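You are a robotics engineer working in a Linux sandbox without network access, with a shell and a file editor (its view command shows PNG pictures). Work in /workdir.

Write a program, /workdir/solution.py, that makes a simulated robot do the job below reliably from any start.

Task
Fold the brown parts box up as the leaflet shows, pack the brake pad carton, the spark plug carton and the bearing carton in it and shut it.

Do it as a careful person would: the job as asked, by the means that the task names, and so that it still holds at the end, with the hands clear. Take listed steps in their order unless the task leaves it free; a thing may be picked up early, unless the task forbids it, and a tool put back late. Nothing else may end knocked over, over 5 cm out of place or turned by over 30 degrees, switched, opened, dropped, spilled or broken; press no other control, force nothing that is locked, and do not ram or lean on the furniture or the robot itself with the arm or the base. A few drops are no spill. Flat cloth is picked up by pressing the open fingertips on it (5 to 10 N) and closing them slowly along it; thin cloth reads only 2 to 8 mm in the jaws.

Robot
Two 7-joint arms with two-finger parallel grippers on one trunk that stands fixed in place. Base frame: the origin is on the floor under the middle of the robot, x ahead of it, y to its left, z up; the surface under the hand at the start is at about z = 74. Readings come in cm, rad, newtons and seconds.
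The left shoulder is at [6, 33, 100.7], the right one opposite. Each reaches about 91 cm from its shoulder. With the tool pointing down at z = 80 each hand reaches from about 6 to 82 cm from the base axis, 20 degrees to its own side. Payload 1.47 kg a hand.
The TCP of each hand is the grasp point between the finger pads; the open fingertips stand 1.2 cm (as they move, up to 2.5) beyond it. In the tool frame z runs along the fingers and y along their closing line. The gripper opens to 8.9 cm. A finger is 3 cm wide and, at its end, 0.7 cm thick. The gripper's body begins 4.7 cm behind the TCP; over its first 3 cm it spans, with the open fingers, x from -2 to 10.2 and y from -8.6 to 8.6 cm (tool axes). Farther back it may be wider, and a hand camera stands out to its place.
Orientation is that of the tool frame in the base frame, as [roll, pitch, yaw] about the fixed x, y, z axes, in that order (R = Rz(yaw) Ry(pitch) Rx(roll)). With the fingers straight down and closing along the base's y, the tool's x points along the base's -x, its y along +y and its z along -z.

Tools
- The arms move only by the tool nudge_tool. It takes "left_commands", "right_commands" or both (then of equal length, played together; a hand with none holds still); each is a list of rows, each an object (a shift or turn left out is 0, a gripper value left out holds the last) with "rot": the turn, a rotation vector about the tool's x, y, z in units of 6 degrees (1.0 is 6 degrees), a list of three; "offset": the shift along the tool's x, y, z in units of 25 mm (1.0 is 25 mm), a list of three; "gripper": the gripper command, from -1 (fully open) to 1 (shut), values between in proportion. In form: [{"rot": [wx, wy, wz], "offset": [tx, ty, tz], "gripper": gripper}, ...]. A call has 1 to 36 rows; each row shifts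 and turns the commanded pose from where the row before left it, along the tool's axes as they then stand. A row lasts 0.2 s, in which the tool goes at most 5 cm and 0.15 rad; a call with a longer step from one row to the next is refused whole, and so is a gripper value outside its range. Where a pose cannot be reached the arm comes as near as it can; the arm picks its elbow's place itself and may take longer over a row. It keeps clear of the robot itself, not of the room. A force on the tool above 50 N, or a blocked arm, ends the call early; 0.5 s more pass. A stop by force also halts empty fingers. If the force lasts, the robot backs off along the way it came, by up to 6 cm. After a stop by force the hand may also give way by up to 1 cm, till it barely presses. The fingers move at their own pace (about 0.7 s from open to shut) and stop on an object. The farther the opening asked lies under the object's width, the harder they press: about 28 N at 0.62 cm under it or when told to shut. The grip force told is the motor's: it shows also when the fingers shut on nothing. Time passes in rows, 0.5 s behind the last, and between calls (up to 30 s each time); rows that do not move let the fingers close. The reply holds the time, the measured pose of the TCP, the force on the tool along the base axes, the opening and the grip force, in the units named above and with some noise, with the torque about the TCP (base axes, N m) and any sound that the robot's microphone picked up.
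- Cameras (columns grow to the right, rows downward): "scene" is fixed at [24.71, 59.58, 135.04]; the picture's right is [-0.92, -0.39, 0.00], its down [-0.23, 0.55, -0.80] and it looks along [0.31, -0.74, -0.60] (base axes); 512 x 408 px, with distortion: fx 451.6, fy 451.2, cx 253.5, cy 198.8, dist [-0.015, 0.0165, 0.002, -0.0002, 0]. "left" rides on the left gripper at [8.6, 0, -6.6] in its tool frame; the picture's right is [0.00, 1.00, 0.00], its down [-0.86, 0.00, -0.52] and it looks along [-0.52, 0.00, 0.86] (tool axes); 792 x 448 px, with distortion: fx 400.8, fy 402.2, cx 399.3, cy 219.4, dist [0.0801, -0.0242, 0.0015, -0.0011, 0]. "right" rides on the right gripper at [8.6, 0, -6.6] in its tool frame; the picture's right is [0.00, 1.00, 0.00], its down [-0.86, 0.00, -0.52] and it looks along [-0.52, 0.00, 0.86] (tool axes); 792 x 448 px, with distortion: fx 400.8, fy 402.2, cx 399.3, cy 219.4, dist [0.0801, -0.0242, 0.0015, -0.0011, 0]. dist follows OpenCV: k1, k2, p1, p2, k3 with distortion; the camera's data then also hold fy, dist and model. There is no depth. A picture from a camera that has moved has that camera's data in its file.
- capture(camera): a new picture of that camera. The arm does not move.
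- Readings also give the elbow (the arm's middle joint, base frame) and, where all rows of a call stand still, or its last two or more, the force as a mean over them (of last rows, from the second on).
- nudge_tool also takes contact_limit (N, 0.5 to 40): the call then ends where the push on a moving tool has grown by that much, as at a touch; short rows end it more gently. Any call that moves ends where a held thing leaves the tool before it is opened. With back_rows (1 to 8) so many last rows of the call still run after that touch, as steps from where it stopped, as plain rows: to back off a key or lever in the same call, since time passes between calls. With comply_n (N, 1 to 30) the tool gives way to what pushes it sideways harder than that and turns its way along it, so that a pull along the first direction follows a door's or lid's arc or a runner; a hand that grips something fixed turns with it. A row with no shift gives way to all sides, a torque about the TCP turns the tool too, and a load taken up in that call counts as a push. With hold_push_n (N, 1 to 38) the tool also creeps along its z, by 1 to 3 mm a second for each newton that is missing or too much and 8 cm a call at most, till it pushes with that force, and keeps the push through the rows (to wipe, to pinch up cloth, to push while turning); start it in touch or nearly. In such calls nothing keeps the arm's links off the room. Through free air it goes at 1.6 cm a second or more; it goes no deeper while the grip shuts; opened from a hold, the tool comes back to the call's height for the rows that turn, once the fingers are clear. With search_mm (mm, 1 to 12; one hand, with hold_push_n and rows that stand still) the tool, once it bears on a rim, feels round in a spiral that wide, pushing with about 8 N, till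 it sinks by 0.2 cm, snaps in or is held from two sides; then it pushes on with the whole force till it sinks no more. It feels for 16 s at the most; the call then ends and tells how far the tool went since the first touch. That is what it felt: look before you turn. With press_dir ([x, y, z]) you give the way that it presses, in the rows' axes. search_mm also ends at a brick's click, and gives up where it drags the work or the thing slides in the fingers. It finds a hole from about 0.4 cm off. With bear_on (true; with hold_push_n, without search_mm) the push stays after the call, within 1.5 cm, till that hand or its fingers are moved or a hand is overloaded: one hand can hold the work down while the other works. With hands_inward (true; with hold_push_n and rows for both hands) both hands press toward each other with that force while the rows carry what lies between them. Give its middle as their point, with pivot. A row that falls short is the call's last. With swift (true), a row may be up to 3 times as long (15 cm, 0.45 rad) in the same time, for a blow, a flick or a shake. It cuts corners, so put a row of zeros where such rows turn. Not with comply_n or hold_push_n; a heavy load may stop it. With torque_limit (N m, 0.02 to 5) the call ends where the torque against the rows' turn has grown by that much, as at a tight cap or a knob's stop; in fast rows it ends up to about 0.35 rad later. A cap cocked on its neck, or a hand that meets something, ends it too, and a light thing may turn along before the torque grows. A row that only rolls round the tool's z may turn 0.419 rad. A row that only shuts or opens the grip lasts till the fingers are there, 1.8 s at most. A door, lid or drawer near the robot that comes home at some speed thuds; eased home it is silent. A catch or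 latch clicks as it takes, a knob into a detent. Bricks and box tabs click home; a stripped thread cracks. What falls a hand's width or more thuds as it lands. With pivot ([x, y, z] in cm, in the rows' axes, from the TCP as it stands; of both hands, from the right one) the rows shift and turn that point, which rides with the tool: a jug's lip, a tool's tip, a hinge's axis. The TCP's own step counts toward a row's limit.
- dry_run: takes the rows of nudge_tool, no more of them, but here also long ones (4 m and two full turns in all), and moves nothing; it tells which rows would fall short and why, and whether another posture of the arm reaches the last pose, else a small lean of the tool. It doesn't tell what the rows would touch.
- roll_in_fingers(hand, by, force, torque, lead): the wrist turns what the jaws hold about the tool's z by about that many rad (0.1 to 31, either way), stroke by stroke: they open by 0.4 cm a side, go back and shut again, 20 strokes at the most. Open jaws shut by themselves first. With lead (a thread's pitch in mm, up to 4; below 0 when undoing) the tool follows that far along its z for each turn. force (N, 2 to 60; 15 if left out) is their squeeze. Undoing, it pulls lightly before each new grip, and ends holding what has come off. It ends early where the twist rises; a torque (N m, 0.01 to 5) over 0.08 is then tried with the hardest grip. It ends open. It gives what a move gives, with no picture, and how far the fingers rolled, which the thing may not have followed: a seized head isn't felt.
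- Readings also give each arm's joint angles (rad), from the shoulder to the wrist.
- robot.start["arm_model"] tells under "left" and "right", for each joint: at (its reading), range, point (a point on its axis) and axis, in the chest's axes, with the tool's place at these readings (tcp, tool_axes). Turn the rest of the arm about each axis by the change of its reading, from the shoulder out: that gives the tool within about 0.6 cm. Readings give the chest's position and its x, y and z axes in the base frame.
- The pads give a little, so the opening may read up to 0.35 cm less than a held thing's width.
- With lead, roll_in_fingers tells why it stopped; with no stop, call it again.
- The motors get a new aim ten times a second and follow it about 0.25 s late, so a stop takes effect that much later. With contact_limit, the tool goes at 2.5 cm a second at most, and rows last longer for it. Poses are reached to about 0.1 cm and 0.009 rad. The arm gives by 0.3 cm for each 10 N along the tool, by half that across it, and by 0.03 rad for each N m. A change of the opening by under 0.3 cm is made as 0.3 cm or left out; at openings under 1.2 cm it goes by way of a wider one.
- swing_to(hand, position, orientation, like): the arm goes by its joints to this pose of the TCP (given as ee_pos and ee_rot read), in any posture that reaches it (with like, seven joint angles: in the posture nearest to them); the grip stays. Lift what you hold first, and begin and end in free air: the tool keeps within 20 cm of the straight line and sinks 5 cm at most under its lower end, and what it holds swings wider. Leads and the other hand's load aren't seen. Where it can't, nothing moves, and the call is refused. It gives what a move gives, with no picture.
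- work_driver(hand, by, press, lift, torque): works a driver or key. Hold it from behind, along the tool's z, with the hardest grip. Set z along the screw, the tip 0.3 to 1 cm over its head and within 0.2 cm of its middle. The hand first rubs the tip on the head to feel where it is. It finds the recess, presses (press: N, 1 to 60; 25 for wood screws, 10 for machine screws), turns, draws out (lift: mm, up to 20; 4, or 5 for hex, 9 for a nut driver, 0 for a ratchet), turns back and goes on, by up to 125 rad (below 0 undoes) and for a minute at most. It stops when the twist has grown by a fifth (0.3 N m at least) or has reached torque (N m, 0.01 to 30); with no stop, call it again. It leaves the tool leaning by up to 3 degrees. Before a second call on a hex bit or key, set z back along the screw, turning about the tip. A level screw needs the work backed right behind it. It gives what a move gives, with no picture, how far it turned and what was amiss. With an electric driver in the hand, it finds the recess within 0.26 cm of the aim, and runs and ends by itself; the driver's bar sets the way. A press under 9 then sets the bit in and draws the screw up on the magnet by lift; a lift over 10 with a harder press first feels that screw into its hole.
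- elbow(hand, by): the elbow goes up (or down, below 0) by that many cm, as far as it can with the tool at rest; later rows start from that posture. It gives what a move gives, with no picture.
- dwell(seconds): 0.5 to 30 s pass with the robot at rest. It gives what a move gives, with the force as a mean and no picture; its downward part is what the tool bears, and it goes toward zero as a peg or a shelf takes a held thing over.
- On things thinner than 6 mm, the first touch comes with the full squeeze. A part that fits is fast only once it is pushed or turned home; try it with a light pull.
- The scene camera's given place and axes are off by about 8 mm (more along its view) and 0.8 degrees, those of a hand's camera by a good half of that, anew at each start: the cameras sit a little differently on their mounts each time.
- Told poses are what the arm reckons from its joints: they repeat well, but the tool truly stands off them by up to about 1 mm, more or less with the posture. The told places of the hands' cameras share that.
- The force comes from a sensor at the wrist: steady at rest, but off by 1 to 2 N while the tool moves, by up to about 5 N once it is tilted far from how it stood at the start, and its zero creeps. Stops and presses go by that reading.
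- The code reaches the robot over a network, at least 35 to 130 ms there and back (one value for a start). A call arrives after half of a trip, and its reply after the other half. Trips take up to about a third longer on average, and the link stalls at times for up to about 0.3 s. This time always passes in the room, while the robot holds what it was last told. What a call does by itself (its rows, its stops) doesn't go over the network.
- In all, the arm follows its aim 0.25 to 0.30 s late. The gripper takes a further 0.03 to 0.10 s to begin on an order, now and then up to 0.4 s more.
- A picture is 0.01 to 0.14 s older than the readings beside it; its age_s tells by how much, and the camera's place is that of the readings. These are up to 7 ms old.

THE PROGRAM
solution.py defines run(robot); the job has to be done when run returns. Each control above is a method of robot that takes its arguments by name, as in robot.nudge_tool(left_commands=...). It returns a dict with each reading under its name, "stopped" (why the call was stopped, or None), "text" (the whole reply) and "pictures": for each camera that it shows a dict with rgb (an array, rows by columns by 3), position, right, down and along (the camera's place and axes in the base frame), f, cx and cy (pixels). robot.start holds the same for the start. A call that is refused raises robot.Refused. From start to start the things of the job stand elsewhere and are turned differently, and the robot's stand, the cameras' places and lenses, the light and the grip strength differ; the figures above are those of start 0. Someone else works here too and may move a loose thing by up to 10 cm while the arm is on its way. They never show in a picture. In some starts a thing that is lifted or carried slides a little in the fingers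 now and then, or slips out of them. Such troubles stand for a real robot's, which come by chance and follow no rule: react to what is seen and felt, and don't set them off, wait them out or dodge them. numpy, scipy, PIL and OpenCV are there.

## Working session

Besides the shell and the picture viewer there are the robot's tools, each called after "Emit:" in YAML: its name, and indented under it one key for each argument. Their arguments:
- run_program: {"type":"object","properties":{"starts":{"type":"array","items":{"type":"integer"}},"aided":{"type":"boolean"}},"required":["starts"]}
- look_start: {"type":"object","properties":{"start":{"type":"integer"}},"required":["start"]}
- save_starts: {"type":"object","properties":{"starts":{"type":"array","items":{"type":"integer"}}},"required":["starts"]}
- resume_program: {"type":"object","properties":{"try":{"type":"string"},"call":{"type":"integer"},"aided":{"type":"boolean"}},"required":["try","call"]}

Start 0 reads:
t: 0.0
left_ee_pos: [45.49, 8.46, 104.43]
left_ee_rot: [3.142, 0.0, -3.141]
left_ft_force: [0.0, 0.0, 0.0]
left_torque: [0.0, 0.0, 0.0]
left_opening: 8.88
left_grasp_force: 0.0
left_joint angles: [0.503, -0.049, 0.052, 1.874, 0.003, 1.318, -2.588]
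left_elbow: [9.2, 30.92, 130.23]
right_ee_pos: [48.8, -29.63, 97.51]
right_ee_rot: [3.14, 0.0, -3.142]
right_ft_force: [0.0, 0.0, 0.0]
right_torque: [0.0, 0.0, 0.0]
right_opening: 8.88
right_grasp_force: 0.1
right_joint angles: [1.449, -0.471, -1.208, 2.145, -0.468, 1.213, -2.684]
right_elbow: [9.48, -45.08, 127.71]
chest position: [-0.01, -0.0, 100.72]
chest axes: [[1.0, 0.0004, 0.0], [-0.0004, 1.0, 0.0], [0.0, 0.0, 1.0]]
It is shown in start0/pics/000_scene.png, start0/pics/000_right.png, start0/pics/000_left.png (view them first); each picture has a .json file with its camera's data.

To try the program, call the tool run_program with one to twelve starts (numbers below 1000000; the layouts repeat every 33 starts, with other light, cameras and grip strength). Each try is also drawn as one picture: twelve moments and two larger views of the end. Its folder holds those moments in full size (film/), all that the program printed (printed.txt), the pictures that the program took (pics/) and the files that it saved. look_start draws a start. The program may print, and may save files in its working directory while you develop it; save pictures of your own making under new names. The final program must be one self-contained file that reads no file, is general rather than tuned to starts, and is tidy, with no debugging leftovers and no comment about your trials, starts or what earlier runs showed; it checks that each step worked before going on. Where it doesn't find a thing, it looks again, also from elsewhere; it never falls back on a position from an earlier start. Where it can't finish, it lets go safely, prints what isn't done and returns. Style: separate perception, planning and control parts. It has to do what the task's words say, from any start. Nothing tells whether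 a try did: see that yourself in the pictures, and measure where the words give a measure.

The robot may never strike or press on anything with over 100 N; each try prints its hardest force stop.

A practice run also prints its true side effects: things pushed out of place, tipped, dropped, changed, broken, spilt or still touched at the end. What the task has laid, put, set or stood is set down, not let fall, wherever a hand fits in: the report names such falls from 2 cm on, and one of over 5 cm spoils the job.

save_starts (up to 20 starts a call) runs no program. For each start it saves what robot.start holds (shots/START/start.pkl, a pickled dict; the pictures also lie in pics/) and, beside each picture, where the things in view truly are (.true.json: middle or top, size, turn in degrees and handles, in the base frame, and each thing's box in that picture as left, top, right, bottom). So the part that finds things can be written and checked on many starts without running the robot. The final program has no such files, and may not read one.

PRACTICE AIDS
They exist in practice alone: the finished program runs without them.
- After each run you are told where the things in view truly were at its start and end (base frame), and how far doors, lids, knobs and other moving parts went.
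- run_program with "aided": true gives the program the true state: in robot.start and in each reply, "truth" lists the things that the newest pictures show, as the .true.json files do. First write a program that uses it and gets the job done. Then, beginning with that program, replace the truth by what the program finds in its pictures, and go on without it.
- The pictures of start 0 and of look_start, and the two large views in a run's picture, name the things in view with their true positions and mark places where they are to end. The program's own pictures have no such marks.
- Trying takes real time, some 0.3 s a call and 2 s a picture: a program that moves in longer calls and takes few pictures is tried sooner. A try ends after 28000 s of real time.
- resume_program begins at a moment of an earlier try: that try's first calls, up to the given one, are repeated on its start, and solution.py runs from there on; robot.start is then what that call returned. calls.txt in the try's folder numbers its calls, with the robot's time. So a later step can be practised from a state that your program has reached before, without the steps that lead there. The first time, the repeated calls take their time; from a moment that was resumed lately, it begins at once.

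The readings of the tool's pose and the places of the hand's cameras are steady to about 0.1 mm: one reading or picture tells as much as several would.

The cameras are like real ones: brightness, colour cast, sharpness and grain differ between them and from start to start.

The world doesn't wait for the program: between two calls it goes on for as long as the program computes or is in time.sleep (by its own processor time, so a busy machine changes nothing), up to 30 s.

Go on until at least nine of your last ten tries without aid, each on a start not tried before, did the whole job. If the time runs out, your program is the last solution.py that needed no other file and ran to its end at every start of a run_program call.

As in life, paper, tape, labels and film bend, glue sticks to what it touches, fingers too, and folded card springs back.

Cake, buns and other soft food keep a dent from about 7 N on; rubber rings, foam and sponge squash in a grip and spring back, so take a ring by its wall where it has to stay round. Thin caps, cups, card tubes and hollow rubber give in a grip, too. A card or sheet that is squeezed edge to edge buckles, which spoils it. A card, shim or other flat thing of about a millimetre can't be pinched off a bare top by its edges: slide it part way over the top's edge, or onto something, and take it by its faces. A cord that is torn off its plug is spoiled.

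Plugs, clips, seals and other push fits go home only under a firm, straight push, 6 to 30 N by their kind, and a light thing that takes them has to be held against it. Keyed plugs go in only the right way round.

```bash
cd /workdir; ls -laR . | head -50; cat start0/pics/*.json; nproc; free -g; python3 -c "import cv2, scipy, numpy; print(cv2.__version__, scipy.__version__, numpy.__version__)"
```

```text
.:
total 16
drwxr-xr-x  4 agent agent 4096 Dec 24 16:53 .
drwxr-xr-x 22 root  root  4096 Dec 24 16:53 ..
drwxr-xr-x  2 agent agent 4096 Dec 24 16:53 pics
drwxr-xr-x  3 agent agent 4096 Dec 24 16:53 start0

./pics:
total 8
drwxr-xr-x 2 agent agent 4096 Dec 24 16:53 .
drwxr-xr-x 4 agent agent 4096 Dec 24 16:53 ..

./start0:
total 12
drwxr-xr-x 3 agent agent 4096 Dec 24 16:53 .
drwxr-xr-x 4 agent agent 4096 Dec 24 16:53 ..
drwxr-xr-x 2 agent agent 4096 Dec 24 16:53 pics

./start0/pics:
total 1296
drwxr-xr-x 2 agent agent   4096 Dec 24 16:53 .
drwxr-xr-x 3 agent agent   4096 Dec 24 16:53 ..
-rw-r--r-- 1 agent agent    269 Jan  1  1970 000_left.json
-rw-r--r-- 1 agent agent 538209 Jan  1  1970 000_left.png
-rw-r--r-- 1 agent agent    272 Jan  1  1970 000_right.json
-rw-r--r-- 1 agent agent 423666 Jan  1  1970 000_right.png
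-rw-r--r-- 1 agent agent    274 Jan  1  1970 000_scene.json
-rw-r--r-- 1 agent agent 339800 Jan  1  1970 000_scene.png
{"position": [36.76, 8.4, 111.03], "right": [0.0001, 1.0, -0.0], "down": [0.8567, -0.0001, 0.5159], "along": [0.5159, -0.0001, -0.8567], "f": 400.8, "cx": 399.3, "cy": 219.4, "fy": 402.2, "dist": [0.0801, -0.0242, 0.0015, -0.0011, 0], "model": "radial", "age_s": 0.025}{"position": [40.18, -29.67, 104.14], "right": [0.0006, 1.0, 0.0011], "down": [0.8565, -0.0011, 0.5162], "along": [0.5162, 0.0006, -0.8565], "f": 400.8, "cx": 399.3, "cy": 219.4, "fy": 402.2, "dist": [0.0801, -0.0242, 0.0015, -0.0011, 0], "model": "radial", "age_s": 0.02}{"position": [24.71, 59.58, 135.04], "right": [-0.9219, -0.3875, 0.0], "down": [-0.2306, 0.5487, -0.8036], "along": [0.3114, -0.7408, -0.5952], "f": 451.6, "cx": 253.5, "cy": 198.8, "fy": 451.2, "dist": [-0.015, 0.0165, 0.002, -0.0002, 0], "model": "radial", "age_s": 0.043}2
               total        used        free      shared  buff/cache   available
Mem:               3           0           3           0           0           3
Swap:              0           0           0
4.12.0 1.16.1 2.3.5
```

View /workdir/start0/pics/000_scene.png

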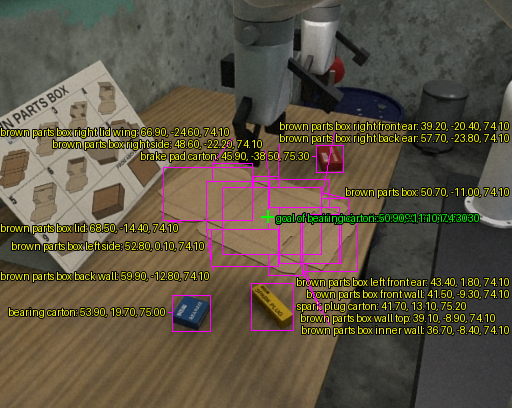

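View /workdir/start0/pics/000_right.png

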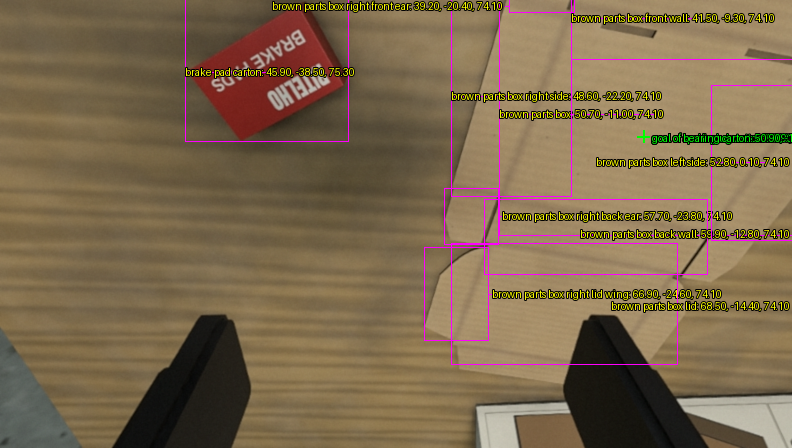

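View /workdir/start0/pics/000_left.png

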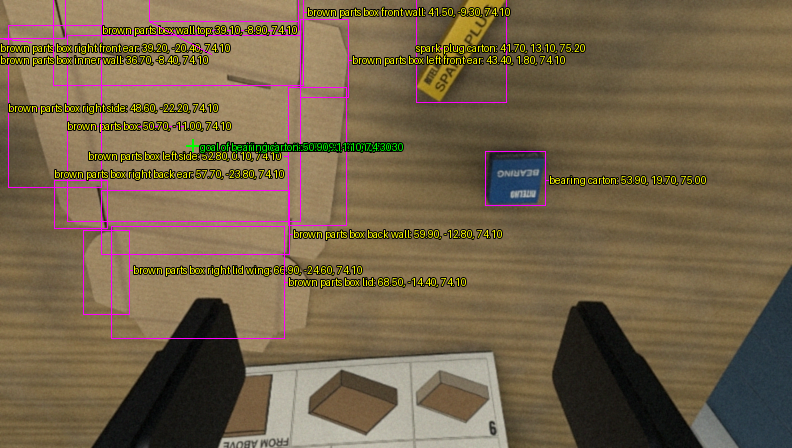

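Emit:
save_starts:
  starts: [0,1,2,3,4,5,6,7,8,9,10,11,12,13,14,15,16,17,18,19]

```text
shots/0: start.pkl, pics/000_scene.true.json, pics/000_right.true.json, pics/000_left.true.json
shots/1: start.pkl, pics/000_scene.true.json, pics/000_right.true.json, pics/000_left.true.json
shots/2: start.pkl, pics/000_scene.true.json, pics/000_right.true.json, pics/000_left.true.json
shots/3: start.pkl, pics/000_scene.true.json, pics/000_right.true.json, pics/000_left.true.json
shots/4: start.pkl, pics/000_scene.true.json, pics/000_right.true.json, pics/000_left.true.json
shots/5: start.pkl, pics/000_scene.true.json, pics/000_right.true.json, pics/000_left.true.json
shots/6: start.pkl, pics/000_scene.true.json, pics/000_right.true.json, pics/000_left.true.json
shots/7: start.pkl, pics/000_scene.true.json, pics/000_right.true.json, pics/000_left.true.json
shots/8: start.pkl, pics/000_scene.true.json, pics/000_right.true.json, pics/000_left.true.json
shots/9: start.pkl, pics/000_scene.true.json, pics/000_right.true.json, pics/000_left.true.json
shots/10: start.pkl, pics/000_scene.true.json, pics/000_right.true.json, pics/000_left.true.json
shots/11: start.pkl, pics/000_scene.true.json, pics/000_right.true.json, pics/000_left.true.json
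shots/12: start.pkl, pics/000_scene.true.json, pics/000_right.true.json, pics/000_left.true.json
shots/13: start.pkl, pics/000_scene.true.json, pics/000_right.true.json, pics/000_left.true.json
shots/14: start.pkl, pics/000_scene.true.json, pics/000_right.true.json, pics/000_left.true.json
shots/15: start.pkl, pics/000_scene.true.json, pics/000_right.true.json, pics/000_left.true.json
shots/16: start.pkl, pics/000_scene.true.json, pics/000_right.true.json, pics/000_left.true.json
shots/17: start.pkl, pics/000_scene.true.json, pics/000_right.true.json, pics/000_left.true.json
shots/18: start.pkl, pics/000_scene.true.json, pics/000_right.true.json, pics/000_left.true.json
shots/19: start.pkl, pics/000_scene.true.json, pics/000_right.true.json, pics/000_left.true.json
```

```bash
cd /workdir; ls -R shots | head -40; cat shots/0/pics/*scene*.true.json
```

```text
shots:
0
1
10
11
12
13
14
15
16
17
18
19
2
3
4
5
6
7
8
9

shots/0:
pics
start.pkl

shots/0/pics:
000_left.json
000_left.png
000_left.true.json
000_right.json
000_right.png
000_right.true.json
000_scene.json
000_scene.png
000_scene.true.json

shots/1:
pics
start.pkl
{"time_s": 0.0, "things": [{"name": "brown parts box", "centre": [50.7, -11.0, 74.1], "size": [18.3, 14.3, 0.3], "yaw": -101.0, "tilt": 0, "foot_top_z": [74.0, 74.3], "box": [222, 187, 321, 254]}, {"name": "brake pad carton", "centre": [45.9, -38.5, 75.3], "size": [8.5, 5.2, 2.6], "yaw": -63.0, "tilt": 0, "foot_top_z": [74.0, 76.6], "box": [316, 145, 343, 172]}, {"name": "brown parts box inside", "top": [50.9, -11.1, 74.3], "size": [15.6, 10.6], "yaw": -101.0}, {"name": "spark plug carton", "centre": [41.7, 13.1, 75.2], "size": [8.8, 2.4, 2.4], "yaw": 149.0, "tilt": 0, "foot_top_z": [74.0, 76.4], "box": [251, 283, 293, 330]}, {"name": "bearing carton",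 "centre": [53.9, 19.7, 75.0], "size": [4.8, 4.8, 2.0], "yaw": -87.0, "tilt": 0, "foot_top_z": [74.0, 76.0], "box": [172, 295, 210, 331]}, {"name": "brown parts box right side", "centre": [48.6, -22.2, 74.1], "moves": "turns", "axis": [-0.98, 0.18, 0.0], "pivot": [49.0, -20.0, 74.1], "now": 0.0, "shut_open": [90.0, 0.0], "box": [269, 179, 329, 207]}, {"name": "brown parts box right back ear", "centre": [57.7, -23.8, 74.1], "handles": [[59.6, -23.8, 74.1]], "moves": "turns", "axis": [-0.18, -0.98, 0.0], "pivot": [55.3, -23.5, 74.1], "now": 0.0, "shut_open": [90.0, 0.0], "box": [253, 176, 278, 187]}, {"name": "brown parts box right front ear", "centre": [39.2, -20.4, 74.1], "handles": [[37.3, -19.6, 74.1]], "moves": "turns", "axis": [0.18, 0.98, 0.0], "pivot": [41.9, -21.0, 74.1], "now": -0.0, "shut_open": [90.0, 0.0], "box": [321, 198, 348, 215]}, {"name": "brown parts box right lid wing", "centre": [66.9, -24.6, 74.1], "handles": [[67.6, -25.8, 74.1]], "moves": "turns", "axis": [-0.98, 0.18, 0.0], "pivot": [66.9, -22.9, 74.1], "now": 0.0, "shut_open": [90.0, 0.0], "box": [212, 163, 252, 181]}, {"name": "brown parts box back wall", "centre": [59.9, -12.8, 74.1], "moves": "turns", "axis": [-0.18, -0.98, 0.0], "pivot": [57.7, -12.4, 74.1], "now": -0.0, "shut_open": [90.0, 0.0], "box": [206, 181, 268, 229]}, {"name": "brown parts box left front ear", "centre": [43.4, 1.8, 74.1], "handles": [[41.2, 1.3, 74.1]], "moves": "turns", "axis": [0.18, 0.98, 0.0], "pivot": [46.1, 1.4, 74.1], "now": -0.0, "shut_open": [90.0, 0.0], "box": [268, 254, 302, 275]}, {"name": "brown parts box front wall", "centre": [41.5, -9.3, 74.1], "moves": "turns", "axis": [0.18, 0.98, 0.0], "pivot": [43.7, -9.7, 74.1], "now": -0.0, "shut_open": [90.0, 0.0], "box": [279, 207, 339, 263]}, {"name": "brown parts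 box left side", "centre": [52.8, 0.1, 74.1], "moves": "turns", "axis": [0.98, -0.18, 0.0], "pivot": [52.4, -2.0, 74.1], "now": 0.0, "shut_open": [90.0, 0.0], "box": [211, 229, 278, 266]}, {"name": "brown parts box wall top", "centre": [39.1, -8.9, 74.1], "moves": "turns", "axis": [0.18, 0.98, 0.0], "pivot": [39.4, -8.9, 74.1], "now": -0.0, "shut_open": [90.0, 0.0], "box": [300, 214, 341, 263]}, {"name": "brown parts box inner wall", "centre": [36.7, -8.4, 74.1], "handles": [[35.4, -8.2, 74.1]], "moves": "turns", "axis": [0.18, 0.98, 0.0], "pivot": [38.8, -8.8, 74.1], "now": 0.0, "shut_open": [90.0, 0.0], "box": [302, 215, 357, 271]}, {"name": "brown parts box lid", "centre": [68.5, -14.4, 74.1], "moves": "turns", "axis": [-0.18, -0.98, 0.0], "pivot": [62.0, -13.2, 74.1], "now": 0.0, "shut_open": [90.0, 0.0], "box": [163, 167, 252, 220]}]}
```

```bash
cd /workdir; cat > /tmp/t.py <<'E'
import json,glob
for s in range(20):
    d={}
    for c in ['scene','left','right']:
        for t in json.load(open(f'shots/{s}/pics/000_{c}.true.json'))['things']:
            d[t['name']]=t
    print('---',s)
    for n in ['brown parts box','brown parts box inside','brake pad carton','spark plug carton','bearing carton']:
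        t=d.get(n)
        if t: print('  ',n,t.get('centre',t.get('top')),t['size'],t['yaw'])
    print('  ',[n.replace('brown parts box ','') for n in d])
E
python3 /tmp/t.py; python3 -c "
import pickle
d=pickle.load(open('/workdir/shots/0/start.pkl','rb'))
for k,v in d.items():
    if k!='pictures': print(k,':',v)
print({k:(v if k!='rgb' else v.shape) for k,v in d['pictures']['left'].items()})
"
```

```text
--- 0
   brown parts box [50.7, -11.0, 74.1] [18.3, 14.3, 0.3] -101.0
   brown parts box inside [50.9, -11.1, 74.3] [15.6, 10.6] -101.0
   brake pad carton [45.9, -38.5, 75.3] [8.5, 5.2, 2.6] -63.0
   spark plug carton [41.7, 13.1, 75.2] [8.8, 2.4, 2.4] 149.0
   bearing carton [53.9, 19.7, 75.0] [4.8, 4.8, 2.0] -87.0
   ['brown parts box', 'brake pad carton', 'inside', 'spark plug carton', 'bearing carton', 'right side', 'right back ear', 'right front ear', 'right lid wing', 'back wall', 'left front ear', 'front wall', 'left side', 'wall top', 'inner wall', 'lid']
--- 1
   brown parts box [48.6, 14.8, 74.1] [18.3, 14.3, 0.3] -102.0
   brown parts box inside [48.8, 14.8, 74.3] [15.6, 10.6] -102.0
   brake pad carton [49.0, -22.0, 75.3] [8.5, 5.2, 2.6] -78.0
   spark plug carton [43.0, 37.4, 75.2] [8.8, 2.4, 2.4] 152.0
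   bearing carton [53.6, 34.8, 75.0] [4.8, 4.8, 2.0] -93.0
   ['brown parts box', 'brake pad carton', 'inside', 'spark plug carton', 'bearing carton', 'right side', 'right back ear', 'right front ear', 'left front ear', 'right lid wing', 'left side', 'back wall', 'front wall', 'wall top', 'left back ear', 'inner wall']
--- 2
   brown parts box [56.1, -3.1, 74.1] [18.3, 14.3, 0.3] -85.0
   brown parts box inside [56.3, -3.1, 74.3] [15.6, 10.6] -85.0
   brake pad carton [44.1, -34.7, 75.3] [8.5, 5.2, 2.6] 125.0
   spark plug carton [42.8, 19.0, 75.2] [8.8, 2.4, 2.4] 38.0
   bearing carton [51.6, 16.6, 75.0] [4.8, 4.8, 2.0] -98.0
   ['brown parts box', 'brake pad carton', 'inside', 'spark plug carton', 'bearing carton', 'right front ear', 'left front ear', 'inner wall', 'wall top', 'front wall', 'left side', 'right side', 'left back ear', 'right back ear', 'back wall', 'left lid wing']
--- 3
   brown parts box [50.5, -0.3, 74.1] [18.3, 14.3, 0.3] -74.0
   brown parts box inside [50.7, -0.3, 74.3] [15.6, 10.6] -74.0
   brake pad carton [49.7, -28.5, 75.3] [8.5, 5.2, 2.6] -88.0
   spark plug carton [44.0, 28.4, 75.2] [8.8, 2.4, 2.4] 92.0
   bearing carton [51.3, 26.5, 75.0] [4.8, 4.8, 2.0] -80.0
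   ['brown parts box', 'brake pad carton', 'inside', 'spark plug carton', 'bearing carton', 'right front ear', 'right side', 'front wall', 'wall top', 'inner wall', 'right back ear', 'back wall', 'left front ear', 'left side', 'left back ear', 'right lid wing']
--- 4
   brown parts box [52.6, -9.4, 74.1] [18.3, 14.3, 0.3] -127.0
   brown parts box inside [52.7, -9.5, 74.3] [15.6, 10.6] -127.0
   brake pad carton [46.3, -44.5, 75.3] [8.5, 5.2, 2.6] -168.0
   spark plug carton [41.6, 10.9, 75.2] [8.8, 2.4, 2.4] 34.0
   bearing carton [52.5, 13.0, 75.0] [4.8, 4.8, 2.0] -85.0
   ['brown parts box', 'brake pad carton', 'inside', 'spark plug carton', 'bearing carton', 'left front ear', 'inner wall', 'wall top', 'front wall', 'right side', 'right front ear', 'left side', 'right back ear', 'right lid wing', 'back wall', 'left back ear']
--- 5
   brown parts box [52.8, -1.6, 74.1] [18.3, 14.3, 0.3] -120.0
   brown parts box inside [52.9, -1.6, 74.3] [15.6, 10.6] -120.0
   brake pad carton [49.9, -21.7, 75.3] [8.5, 5.2, 2.6] 73.0
   spark plug carton [46.6, 25.9, 75.2] [8.8, 2.4, 2.4] 178.0
   bearing carton [57.7, 29.6, 75.0] [4.8, 4.8, 2.0] -71.0
   ['brown parts box', 'brake pad carton', 'inside', 'spark plug carton', 'bearing carton', 'left front ear', 'right side', 'right front ear', 'right back ear', 'front wall', 'inner wall', 'left side', 'wall top', 'back wall', 'right lid wing', 'lid']
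--- 6
   brown parts box [48.7, -8.4, 74.1] [18.3, 14.3, 0.3] -77.0
   brown parts box inside [48.9, -8.3, 74.3] [15.6, 10.6] -77.0
   brake pad carton [55.2, -42.8, 75.3] [8.5, 5.2, 2.6] 94.0
   spark plug carton [50.2, 13.6, 75.2] [8.8, 2.4, 2.4] -42.0
   bearing carton [58.9, 14.4, 75.0] [4.8, 4.8, 2.0] -98.0
   ['brown parts box', 'brake pad carton', 'inside', 'spark plug carton', 'bearing carton', 'left lid wing', 'left back ear', 'right side', 'right back ear', 'right front ear', 'left side', 'lid', 'lid flap', 'back wall', 'right lid wing', 'front wall']
--- 7
   brown parts box [58.1, 1.1, 74.1] [18.3, 14.3, 0.3] -80.0
   brown parts box inside [58.3, 1.1, 74.3] [15.6, 10.6] -80.0
   brake pad carton [55.2, -20.5, 75.3] [8.5, 5.2, 2.6] 176.0
   spark plug carton [50.2, 23.4, 75.2] [8.8, 2.4, 2.4] 12.0
   bearing carton [59.1, 28.6, 75.0] [4.8, 4.8, 2.0] -79.0
   ['brown parts box', 'brake pad carton', 'inside', 'spark plug carton', 'bearing carton', 'right front ear', 'left front ear', 'inner wall', 'wall top', 'front wall', 'right side', 'left side', 'left back ear', 'right back ear', 'back wall']
--- 8
   brown parts box [56.1, 3.0, 74.1] [18.3, 14.3, 0.3] -81.0
   brown parts box inside [56.2, 3.0, 74.3] [15.6, 10.6] -81.0
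   brake pad carton [55.1, -26.1, 75.3] [8.5, 5.2, 2.6] 98.0
   spark plug carton [47.2, 21.7, 75.2] [8.8, 2.4, 2.4] -174.0
   bearing carton [57.2, 25.4, 75.0] [4.8, 4.8, 2.0] -85.0
   ['brown parts box', 'brake pad carton', 'inside', 'spark plug carton', 'bearing carton', 'inner wall', 'right front ear', 'wall top', 'front wall', 'left front ear', 'left side', 'right side', 'left back ear', 'right back ear', 'back wall']
--- 9
   brown parts box [58.1, -5.7, 74.1] [18.3, 14.3, 0.3] -62.0
   brown parts box inside [58.3, -5.6, 74.3] [15.6, 10.6] -62.0
   brake pad carton [59.0, -37.0, 75.3] [8.5, 5.2, 2.6] -38.0
   spark plug carton [60.3, 18.0, 75.2] [8.8, 2.4, 2.4] -84.0
   bearing carton [68.0, 19.2, 75.0] [4.8, 4.8, 2.0] -93.0
   ['brown parts box', 'brake pad carton', 'inside', 'spark plug carton', 'bearing carton', 'inner wall', 'left side', 'left front ear', 'wall top', 'right front ear', 'front wall', 'left back ear', 'right side', 'left lid wing', 'back wall']
--- 10
   brown parts box [55.3, -9.1, 74.1] [18.3, 14.3, 0.3] -97.0
   brown parts box inside [55.5, -9.2, 74.3] [15.6, 10.6] -97.0
   brake pad carton [57.2, -33.4, 75.3] [8.5, 5.2, 2.6] -47.0
   spark plug carton [54.4, 12.8, 75.2] [8.8, 2.4, 2.4] 114.0
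   bearing carton [61.9, 19.2, 75.0] [4.8, 4.8, 2.0] -80.0
   ['brown parts box', 'brake pad carton', 'inside', 'spark plug carton', 'bearing carton', 'left front ear', 'right side', 'right back ear', 'left side', 'right front ear', 'inner wall', 'wall top', 'front wall', 'right lid wing', 'left back ear', 'back wall']
--- 11
   brown parts box [59.6, -5.7, 74.1] [18.3, 14.3, 0.3] -116.0
   brown parts box inside [59.7, -5.8, 74.3] [15.6, 10.6] -116.0
   brake pad carton [55.1, -28.3, 75.3] [8.5, 5.2, 2.6] 24.0
   spark plug carton [51.5, 17.4, 75.2] [8.8, 2.4, 2.4] 35.0
   bearing carton [63.7, 23.3, 75.0] [4.8, 4.8, 2.0] -104.0
   ['brown parts box', 'brake pad carton', 'inside', 'spark plug carton', 'bearing carton', 'left front ear', 'inner wall', 'wall top', 'right front ear', 'front wall', 'left side', 'right side', 'right back ear', 'left back ear', 'back wall', 'right lid wing']
--- 12
   brown parts box [48.0, -3.3, 74.1] [18.3, 14.3, 0.3] -92.0
   brown parts box inside [48.2, -3.3, 74.3] [15.6, 10.6] -92.0
   brake pad carton [39.2, -27.3, 75.3] [8.5, 5.2, 2.6] -164.0
   spark plug carton [40.3, 28.3, 75.2] [8.8, 2.4, 2.4] -103.0
   bearing carton [48.7, 30.6, 75.0] [4.8, 4.8, 2.0] -104.0
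   ['brown parts box', 'brake pad carton', 'inside', 'spark plug carton', 'bearing carton', 'right side', 'left side', 'left front ear', 'right front ear', 'front wall', 'wall top', 'right back ear', 'left back ear', 'inner wall', 'back wall', 'right lid wing']
--- 13
   brown parts box [51.0, -12.4, 74.1] [18.3, 14.3, 0.3] -118.0
   brown parts box inside [51.1, -12.4, 74.3] [15.6, 10.6] -118.0
   brake pad carton [45.5, -38.4, 75.3] [8.5, 5.2, 2.6] 22.0
   spark plug carton [43.0, 22.3, 75.2] [8.8, 2.4, 2.4] 52.0
   bearing carton [53.1, 17.4, 75.0] [4.8, 4.8, 2.0] -90.0
   ['brown parts box', 'brake pad carton', 'inside', 'spark plug carton', 'bearing carton', 'left front ear', 'right side', 'right front ear', 'left side', 'inner wall', 'wall top', 'front wall', 'right back ear', 'left back ear', 'back wall', 'right lid wing']
--- 14
   brown parts box [45.5, -0.8, 74.1] [18.3, 14.3, 0.3] -57.0
   brown parts box inside [45.6, -0.8, 74.3] [15.6, 10.6] -57.0
   brake pad carton [50.2, -27.5, 75.3] [8.5, 5.2, 2.6] 15.0
   spark plug carton [44.9, 27.4, 75.2] [8.8, 2.4, 2.4] 168.0
   bearing carton [54.8, 25.3, 75.0] [4.8, 4.8, 2.0] -93.0
   ['brown parts box', 'brake pad carton', 'inside', 'spark plug carton', 'bearing carton', 'right front ear', 'right side', 'front wall', 'wall top', 'inner wall', 'left back ear', 'left side', 'left lid wing', 'right back ear', 'back wall', 'left front ear']
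--- 15
   brown parts box [49.9, 2.0, 74.1] [18.3, 14.3, 0.3] -121.0
   brown parts box inside [50.0, 1.9, 74.3] [15.6, 10.6] -121.0
   brake pad carton [47.4, -33.1, 75.3] [8.5, 5.2, 2.6] 147.0
   spark plug carton [43.1, 24.5, 75.2] [8.8, 2.4, 2.4] 42.0
   bearing carton [52.5, 23.4, 75.0] [4.8, 4.8, 2.0] -100.0
   ['brown parts box', 'brake pad carton', 'inside', 'spark plug carton', 'bearing carton', 'left front ear', 'right back ear', 'right side', 'right lid wing', 'left side', 'inner wall', 'wall top', 'front wall', 'right front ear', 'back wall', 'lid']
--- 16
   brown parts box [51.1, 2.2, 74.1] [18.3, 14.3, 0.3] -116.0
   brown parts box inside [51.3, 2.1, 74.3] [15.6, 10.6] -116.0
   brake pad carton [50.6, -22.8, 75.3] [8.5, 5.2, 2.6] -62.0
   spark plug carton [48.7, 27.2, 75.2] [8.8, 2.4, 2.4] -34.0
   bearing carton [57.8, 28.4, 75.0] [4.8, 4.8, 2.0] -89.0
   ['brown parts box', 'brake pad carton', 'inside', 'spark plug carton', 'bearing carton', 'right side', 'right back ear', 'right front ear', 'left front ear', 'back wall', 'front wall', 'right lid wing', 'wall top', 'inner wall', 'left side', 'lid']
--- 17
   brown parts box [47.6, -5.5, 74.1] [18.3, 14.3, 0.3] -112.0
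   brown parts box inside [47.7, -5.6, 74.3] [15.6, 10.6] -112.0
   brake pad carton [51.0, -31.0, 75.3] [8.5, 5.2, 2.6] -62.0
   spark plug carton [49.9, 14.2, 75.2] [8.8, 2.4, 2.4] 3.0
   bearing carton [59.2, 17.1, 75.0] [4.8, 4.8, 2.0] -98.0
   ['brown parts box', 'brake pad carton', 'inside', 'spark plug carton', 'bearing carton', 'left front ear', 'left side', 'right side', 'wall top', 'front wall', 'inner wall', 'right back ear', 'right front ear', 'left back ear', 'back wall', 'right lid wing']
--- 18
   brown parts box [45.4, -8.1, 74.1] [18.3, 14.3, 0.3] -96.0
   brown parts box inside [45.5, -8.1, 74.3] [15.6, 10.6] -96.0
   brake pad carton [49.6, -29.6, 75.3] [8.5, 5.2, 2.6] -4.0
   spark plug carton [45.0, 26.0, 75.2] [8.8, 2.4, 2.4] 30.0
   bearing carton [54.2, 22.3, 75.0] [4.8, 4.8, 2.0] -89.0
   ['brown parts box', 'brake pad carton', 'inside', 'spark plug carton', 'bearing carton', 'right side', 'right front ear', 'right back ear', 'front wall', 'wall top', 'back wall', 'inner wall', 'right lid wing', 'left side', 'lid', 'left front ear']
--- 19
   brown parts box [57.1, -6.5, 74.1] [18.3, 14.3, 0.3] -99.0
   brown parts box inside [57.3, -6.6, 74.3] [15.6, 10.6] -99.0
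   brake pad carton [54.7, -40.7, 75.3] [8.5, 5.2, 2.6] 69.0
   spark plug carton [46.6, 11.3, 75.2] [8.8, 2.4, 2.4] 176.0
   bearing carton [57.3, 14.8, 75.0] [4.8, 4.8, 2.0] -103.0
   ['brown parts box', 'brake pad carton', 'inside', 'spark plug carton', 'bearing carton', 'right front ear', 'left front ear', 'right side', 'inner wall', 'wall top', 'front wall', 'left side', 'right back ear', 'left back ear', 'back wall', 'right lid wing']
stopped : None
text : t: 0.0
left_ee_pos: [45.49, 8.46, 104.43]
left_ee_rot: [3.142, 0.0, -3.141]
left_ft_force: [0.0, 0.0, 0.0]
left_torque: [0.0, 0.0, 0.0]
left_opening: 8.88
left_grasp_force: 0.0
left_joint angles: [0.503, -0.049, 0.052, 1.874, 0.003, 1.318, -2.588]
left_elbow: [9.2, 30.92, 130.23]
right_ee_pos: [48.8, -29.63, 97.51]
right_ee_rot: [3.14, 0.0, -3.142]
right_ft_force: [0.0, 0.0, 0.0]
right_torque: [0.0, 0.0, 0.0]
right_opening: 8.88
right_grasp_force: 0.1
right_joint angles: [1.449, -0.471, -1.208, 2.145, -0.468, 1.213, -2.684]
right_elbow: [9.48, -45.08, 127.71]
chest position: [-0.01, -0.0, 100.72]
chest axes: [[1.0, 0.0004, 0.0], [-0.0004, 1.0, 0.0], [0.0, 0.0, 1.0]]
t : 0.0
left_ee_pos : [45.49, 8.46, 104.43]
left_ee_rot : [3.142, 0.0, -3.141]
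left_ft_force : [0.0, 0.0, 0.0]
left_torque : [0.0, 0.0, 0.0]
left_opening : 8.88
left_grasp_force : 0.0
left_joint angles : [0.503, -0.049, 0.052, 1.874, 0.003, 1.318, -2.588]
left_elbow : [9.2, 30.92, 130.23]
right_ee_pos : [48.8, -29.63, 97.51]
right_ee_rot : [3.14, 0.0, -3.142]
right_ft_force : [0.0, 0.0, 0.0]
right_torque : [0.0, 0.0, 0.0]
right_opening : 8.88
right_grasp_force : 0.1
right_joint angles : [1.449, -0.471, -1.208, 2.145, -0.468, 1.213, -2.684]
right_elbow : [9.48, -45.08, 127.71]
chest position : [-0.01, -0.0, 100.72]
chest axes : [[1.0, 0.0004, 0.0], [-0.0004, 1.0, 0.0], [0.0, 0.0, 1.0]]
arm_model : {'left': {'at': [0.50318, -0.04904, 0.05201, 1.87396, 0.00262, 1.3172, -2.5878], 'range': [[-3.05433, 3.05433], [-2.02458, 2.05949], [-3.05433, 3.05433], [-0.05236, 3.15905], [-3.05433, 3.05433], [-1.65806, 3.10669], [-3.05433, 3.05433]], 'point': [[6.0, 33.0, 0.0], [6.0, 33.0, 0.0], [4.74, 33.69, 29.26], [9.2, 30.93, 29.52], [39.03, 12.44, 28.41], [39.03, 12.44, 28.41], [45.49, 8.44, 18.71]], 'axis': [[0.0, 0.0, -1.0], [0.4822, 0.8761, 0.0], [0.043, -0.0236, -0.9988], [0.527, 0.8499, 0.0025], [-0.8229, 0.5095, 0.2514], [0.5264, 0.8502, -0.0001], [0.0005, -0.0002, 1.0]], 'slides': [False, False, False, False, False, False, False], 'tcp': [45.48, 8.44, 3.73], 'tool_axes': [[-1.0, 0.0005, 0.0005], [0.0005, 1.0, 0.0002], [-0.0005, 0.0002, -1.0]]}, 'right': {'at': [1.4495, -0.47106, -1.20707, 2.14571, -0.4681, 1.2137, -2.68379], 'range': [[-3.05433, 3.05433], [-2.02458, 2.05949], [-3.05433, 3.05433], [-0.05236, 3.15905], [-3.05433, 3.05433], [-1.65806, 3.10669], [-3.05433, 3.05433]], 'point': [[6.0, -33.0, 0.0], [6.0, -33.0, 0.0], [4.39, -46.2, 26.11], [9.46, -45.14, 26.96], [41.97, -33.04, 21.48], [41.97, -33.04, 21.48], [48.79, -29.67, 11.78]], 'axis': [[0.0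, 0.0, 1.0], [-0.9926, 0.1211, 0.0], [-0.0549, -0.4505, 0.8911], [-0.2523, 0.8698, 0.4241], [0.8407, 0.4141, -0.349], [-0.4413, 0.8973, 0.0015], [-0.0001, 0.0016, -1.0]], 'slides': [False, False, False, False, False, False, False], 'tcp': [48.79, -29.65, -3.2], 'tool_axes': [[-1.0, 0.0007, 0.0001], [0.0007, 1.0, 0.0016], [-0.0001, 0.0016, -1.0]]}}
{'position': array([ 36.76,   8.4 , 111.03]), 'right': array([ 1.e-04,  1.e+00, -0.e+00]), 'down': array([ 8.567e-01, -1.000e-04,  5.159e-01]), 'along': array([ 5.159e-01, -1.000e-04, -8.567e-01]), 'f': 400.8, 'cx': 399.3, 'cy': 219.4, 'fy': 402.2, 'dist': array([ 0.0801, -0.0242,  0.0015, -0.0011,  0.    ]), 'model': 'radial', 'age_s': 0.025, 'rgb': (448, 792, 3)}
```

```bash
cd /workdir; python3 -c "
from PIL import Image
ims=[Image.open(f'shots/{s}/pics/000_scene.png') for s in range(12)]
W=Image.new('RGB',(512*4,408*3))
for i,m in enumerate(ims): W.paste(m,(512*(i%4),408*(i//4)))
W.save('/tmp/m.png')
Image.open('shots/0/pics/000_scene.png').resize((1536,1224),Image.LANCZOS).save('/tmp/s0.png')
"
```

```text
(no output)
```

View /tmp/m.png

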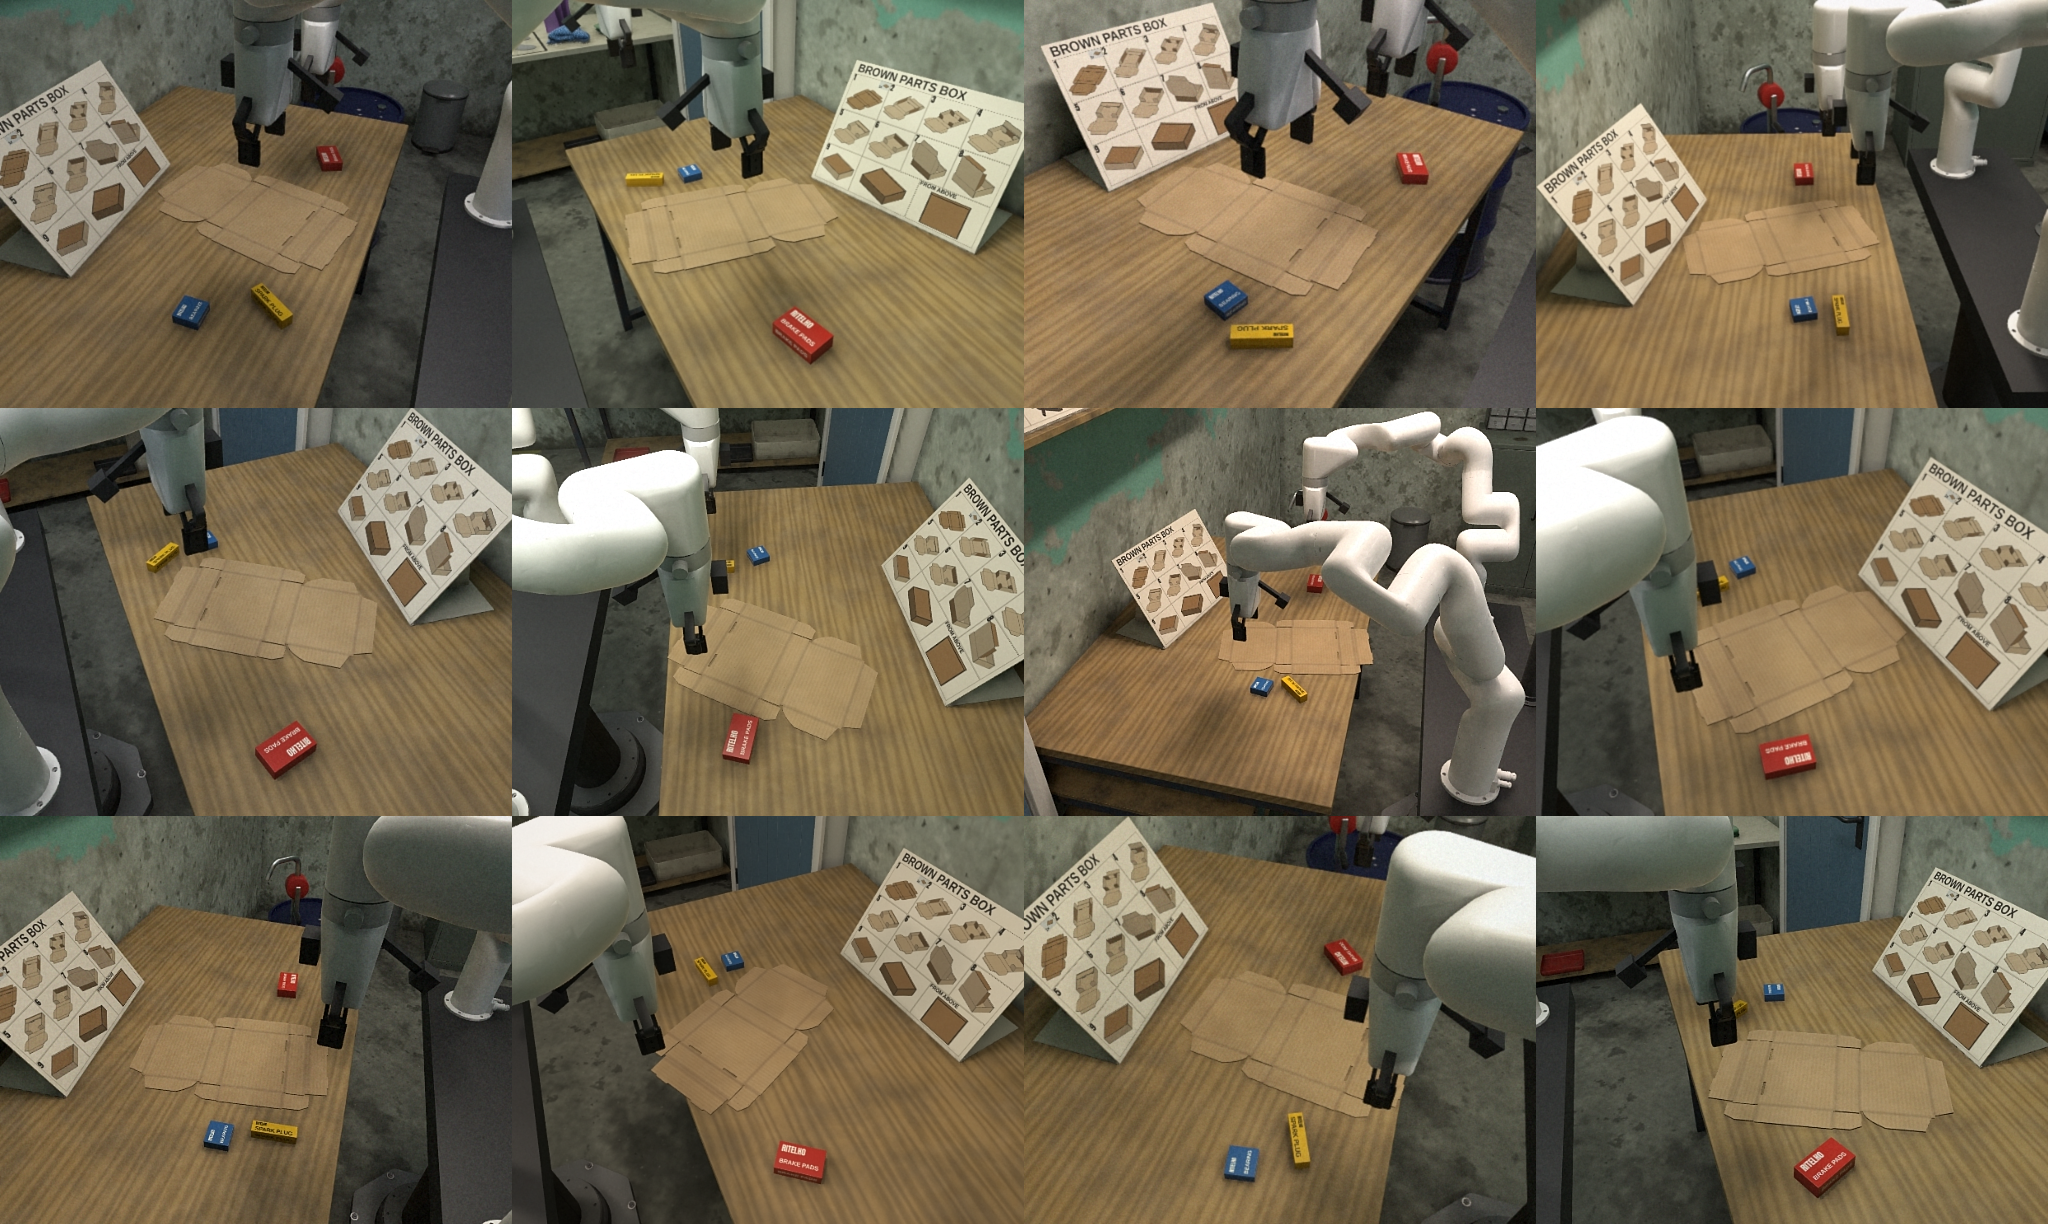

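View /tmp/s0.png

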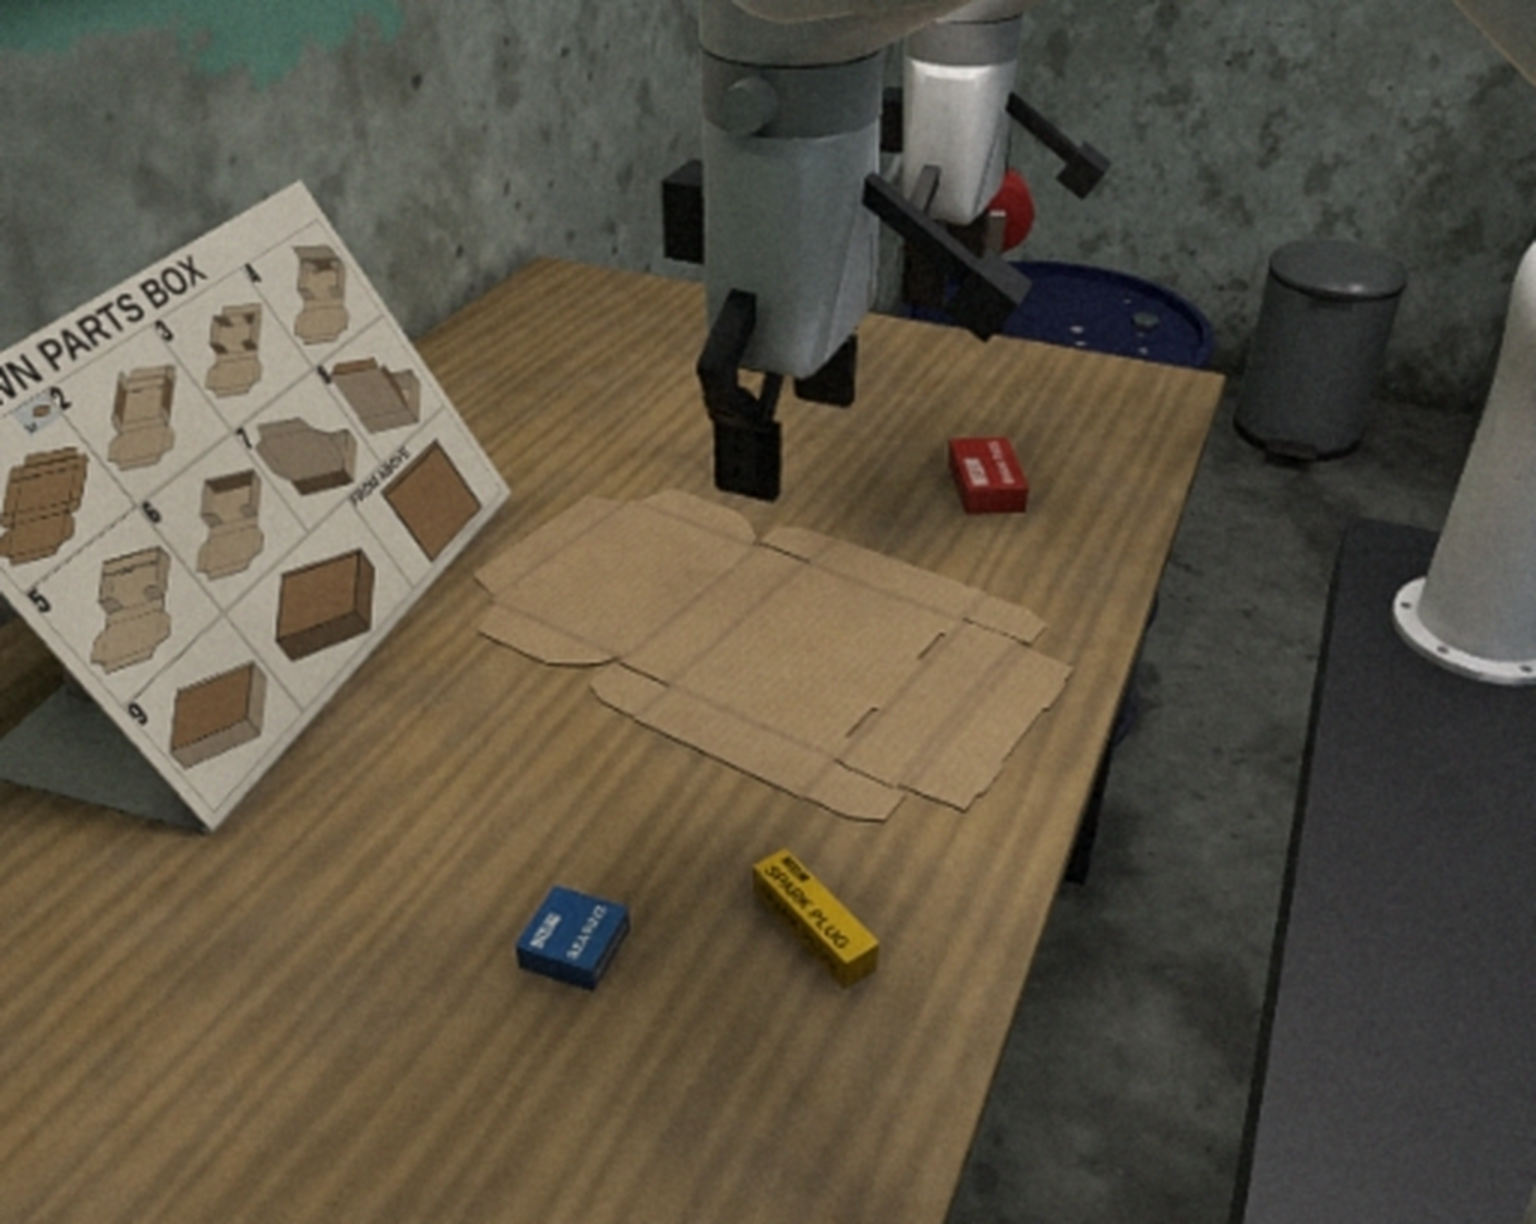

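```bash
mkdir -p /workdir/dev; cd /workdir; cat > dev/lib0.py <<'E'
import numpy as np, cv2, json
from scipy.spatial.transform import Rotation as Rot
DOWN = np.array([[-1.,0,0],[0,1,0],[0,0,-1]])
def rz(a): return Rot.from_euler('z',a,degrees=True).as_matrix()
def ry(a): return Rot.from_euler('y',a,degrees=True).as_matrix()
def rx(a): return Rot.from_euler('x',a,degrees=True).as_matrix()
class Bot:
    def __init__(s, robot):
        s.r=robot; s.last=robot.start; s.sync()
    def meas(s,h):
        return np.array(s.last[h+'_ee_pos']), Rot.from_euler('xyz',s.last[h+'_ee_rot']).as_matrix()
    def sync(s):
        s.cmd={h:s.meas(h) for h in('left','right')}
    def rows(s,h,p,R,n,g=None):
        p0,R0=s.cmd[h]; out=[]
        rv=Rot.from_matrix(R0.T@R).as_rotvec()/n
        d=(np.array(p)-p0)/n; Rc=R0
        for i in range(n):
            row={'offset':list(Rc.T@d/2.5),'rot':list(np.degrees(rv)/6)}
            if g is not None: row['gripper']=g
            out.append(row); Rc=Rc@Rot.from_rotvec(rv).as_matrix()
        return out
    def go(s,step=3.0,grip={},**tg):
        s.sync(); n=1
        kw={k:tg.pop(k) for k in list(tg) if k not in('left','right')}
        for h,(p,R) in tg.items():
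            p0,R0=s.cmd[h]
            n=max(n,int(np.ceil(np.linalg.norm(np.array(p)-p0)/step)),int(np.ceil(Rot.from_matrix(R0.T@R).magnitude()/0.13)))
        rows={h+'_commands':s.rows(h,p,R,n,grip.get(h)) for h,(p,R) in tg.items()}
        s.last=s.r.nudge_tool(**rows,**kw); s.sync()
        return s.last
E
cat dev/lib0.py > solution.py; cat >> solution.py <<'E'
def run(robot):
    b=Bot(robot)
    print(robot.start.keys()); print(json.dumps(robot.start.get('truth'))[:600])
    r=b.go(left=([45,35,104],DOWN),right=([45,-35,104],DOWN))
    print(r['text']); print(r.keys(), r['pictures'].keys())
    r=b.go(right=([55,-11,100],rz(-11)@ry(-30)@DOWN))
    print(r['text']); 
    r=robot.capture(camera='right'); print(r['text']); print(r.keys())
    for y in (-22,-12,-2):
      for z in (98,88):
        r=b.go(right=([66,y,z],ry(-30)@DOWN)); print(r['stopped'],r['right_ee_pos'])
        robot.capture(camera='right')
    r=b.go(right=([55,-11,108],rz(-11)@ry(30)@DOWN)); print(r['text'])
    robot.capture(camera='right')
    r=b.go(right=([45,-11,92],rz(-11)@ry(30)@DOWN)); print(r['text'])
    robot.capture(camera='right')
    robot.capture(camera='scene')
E
```

```text
(no output)
```

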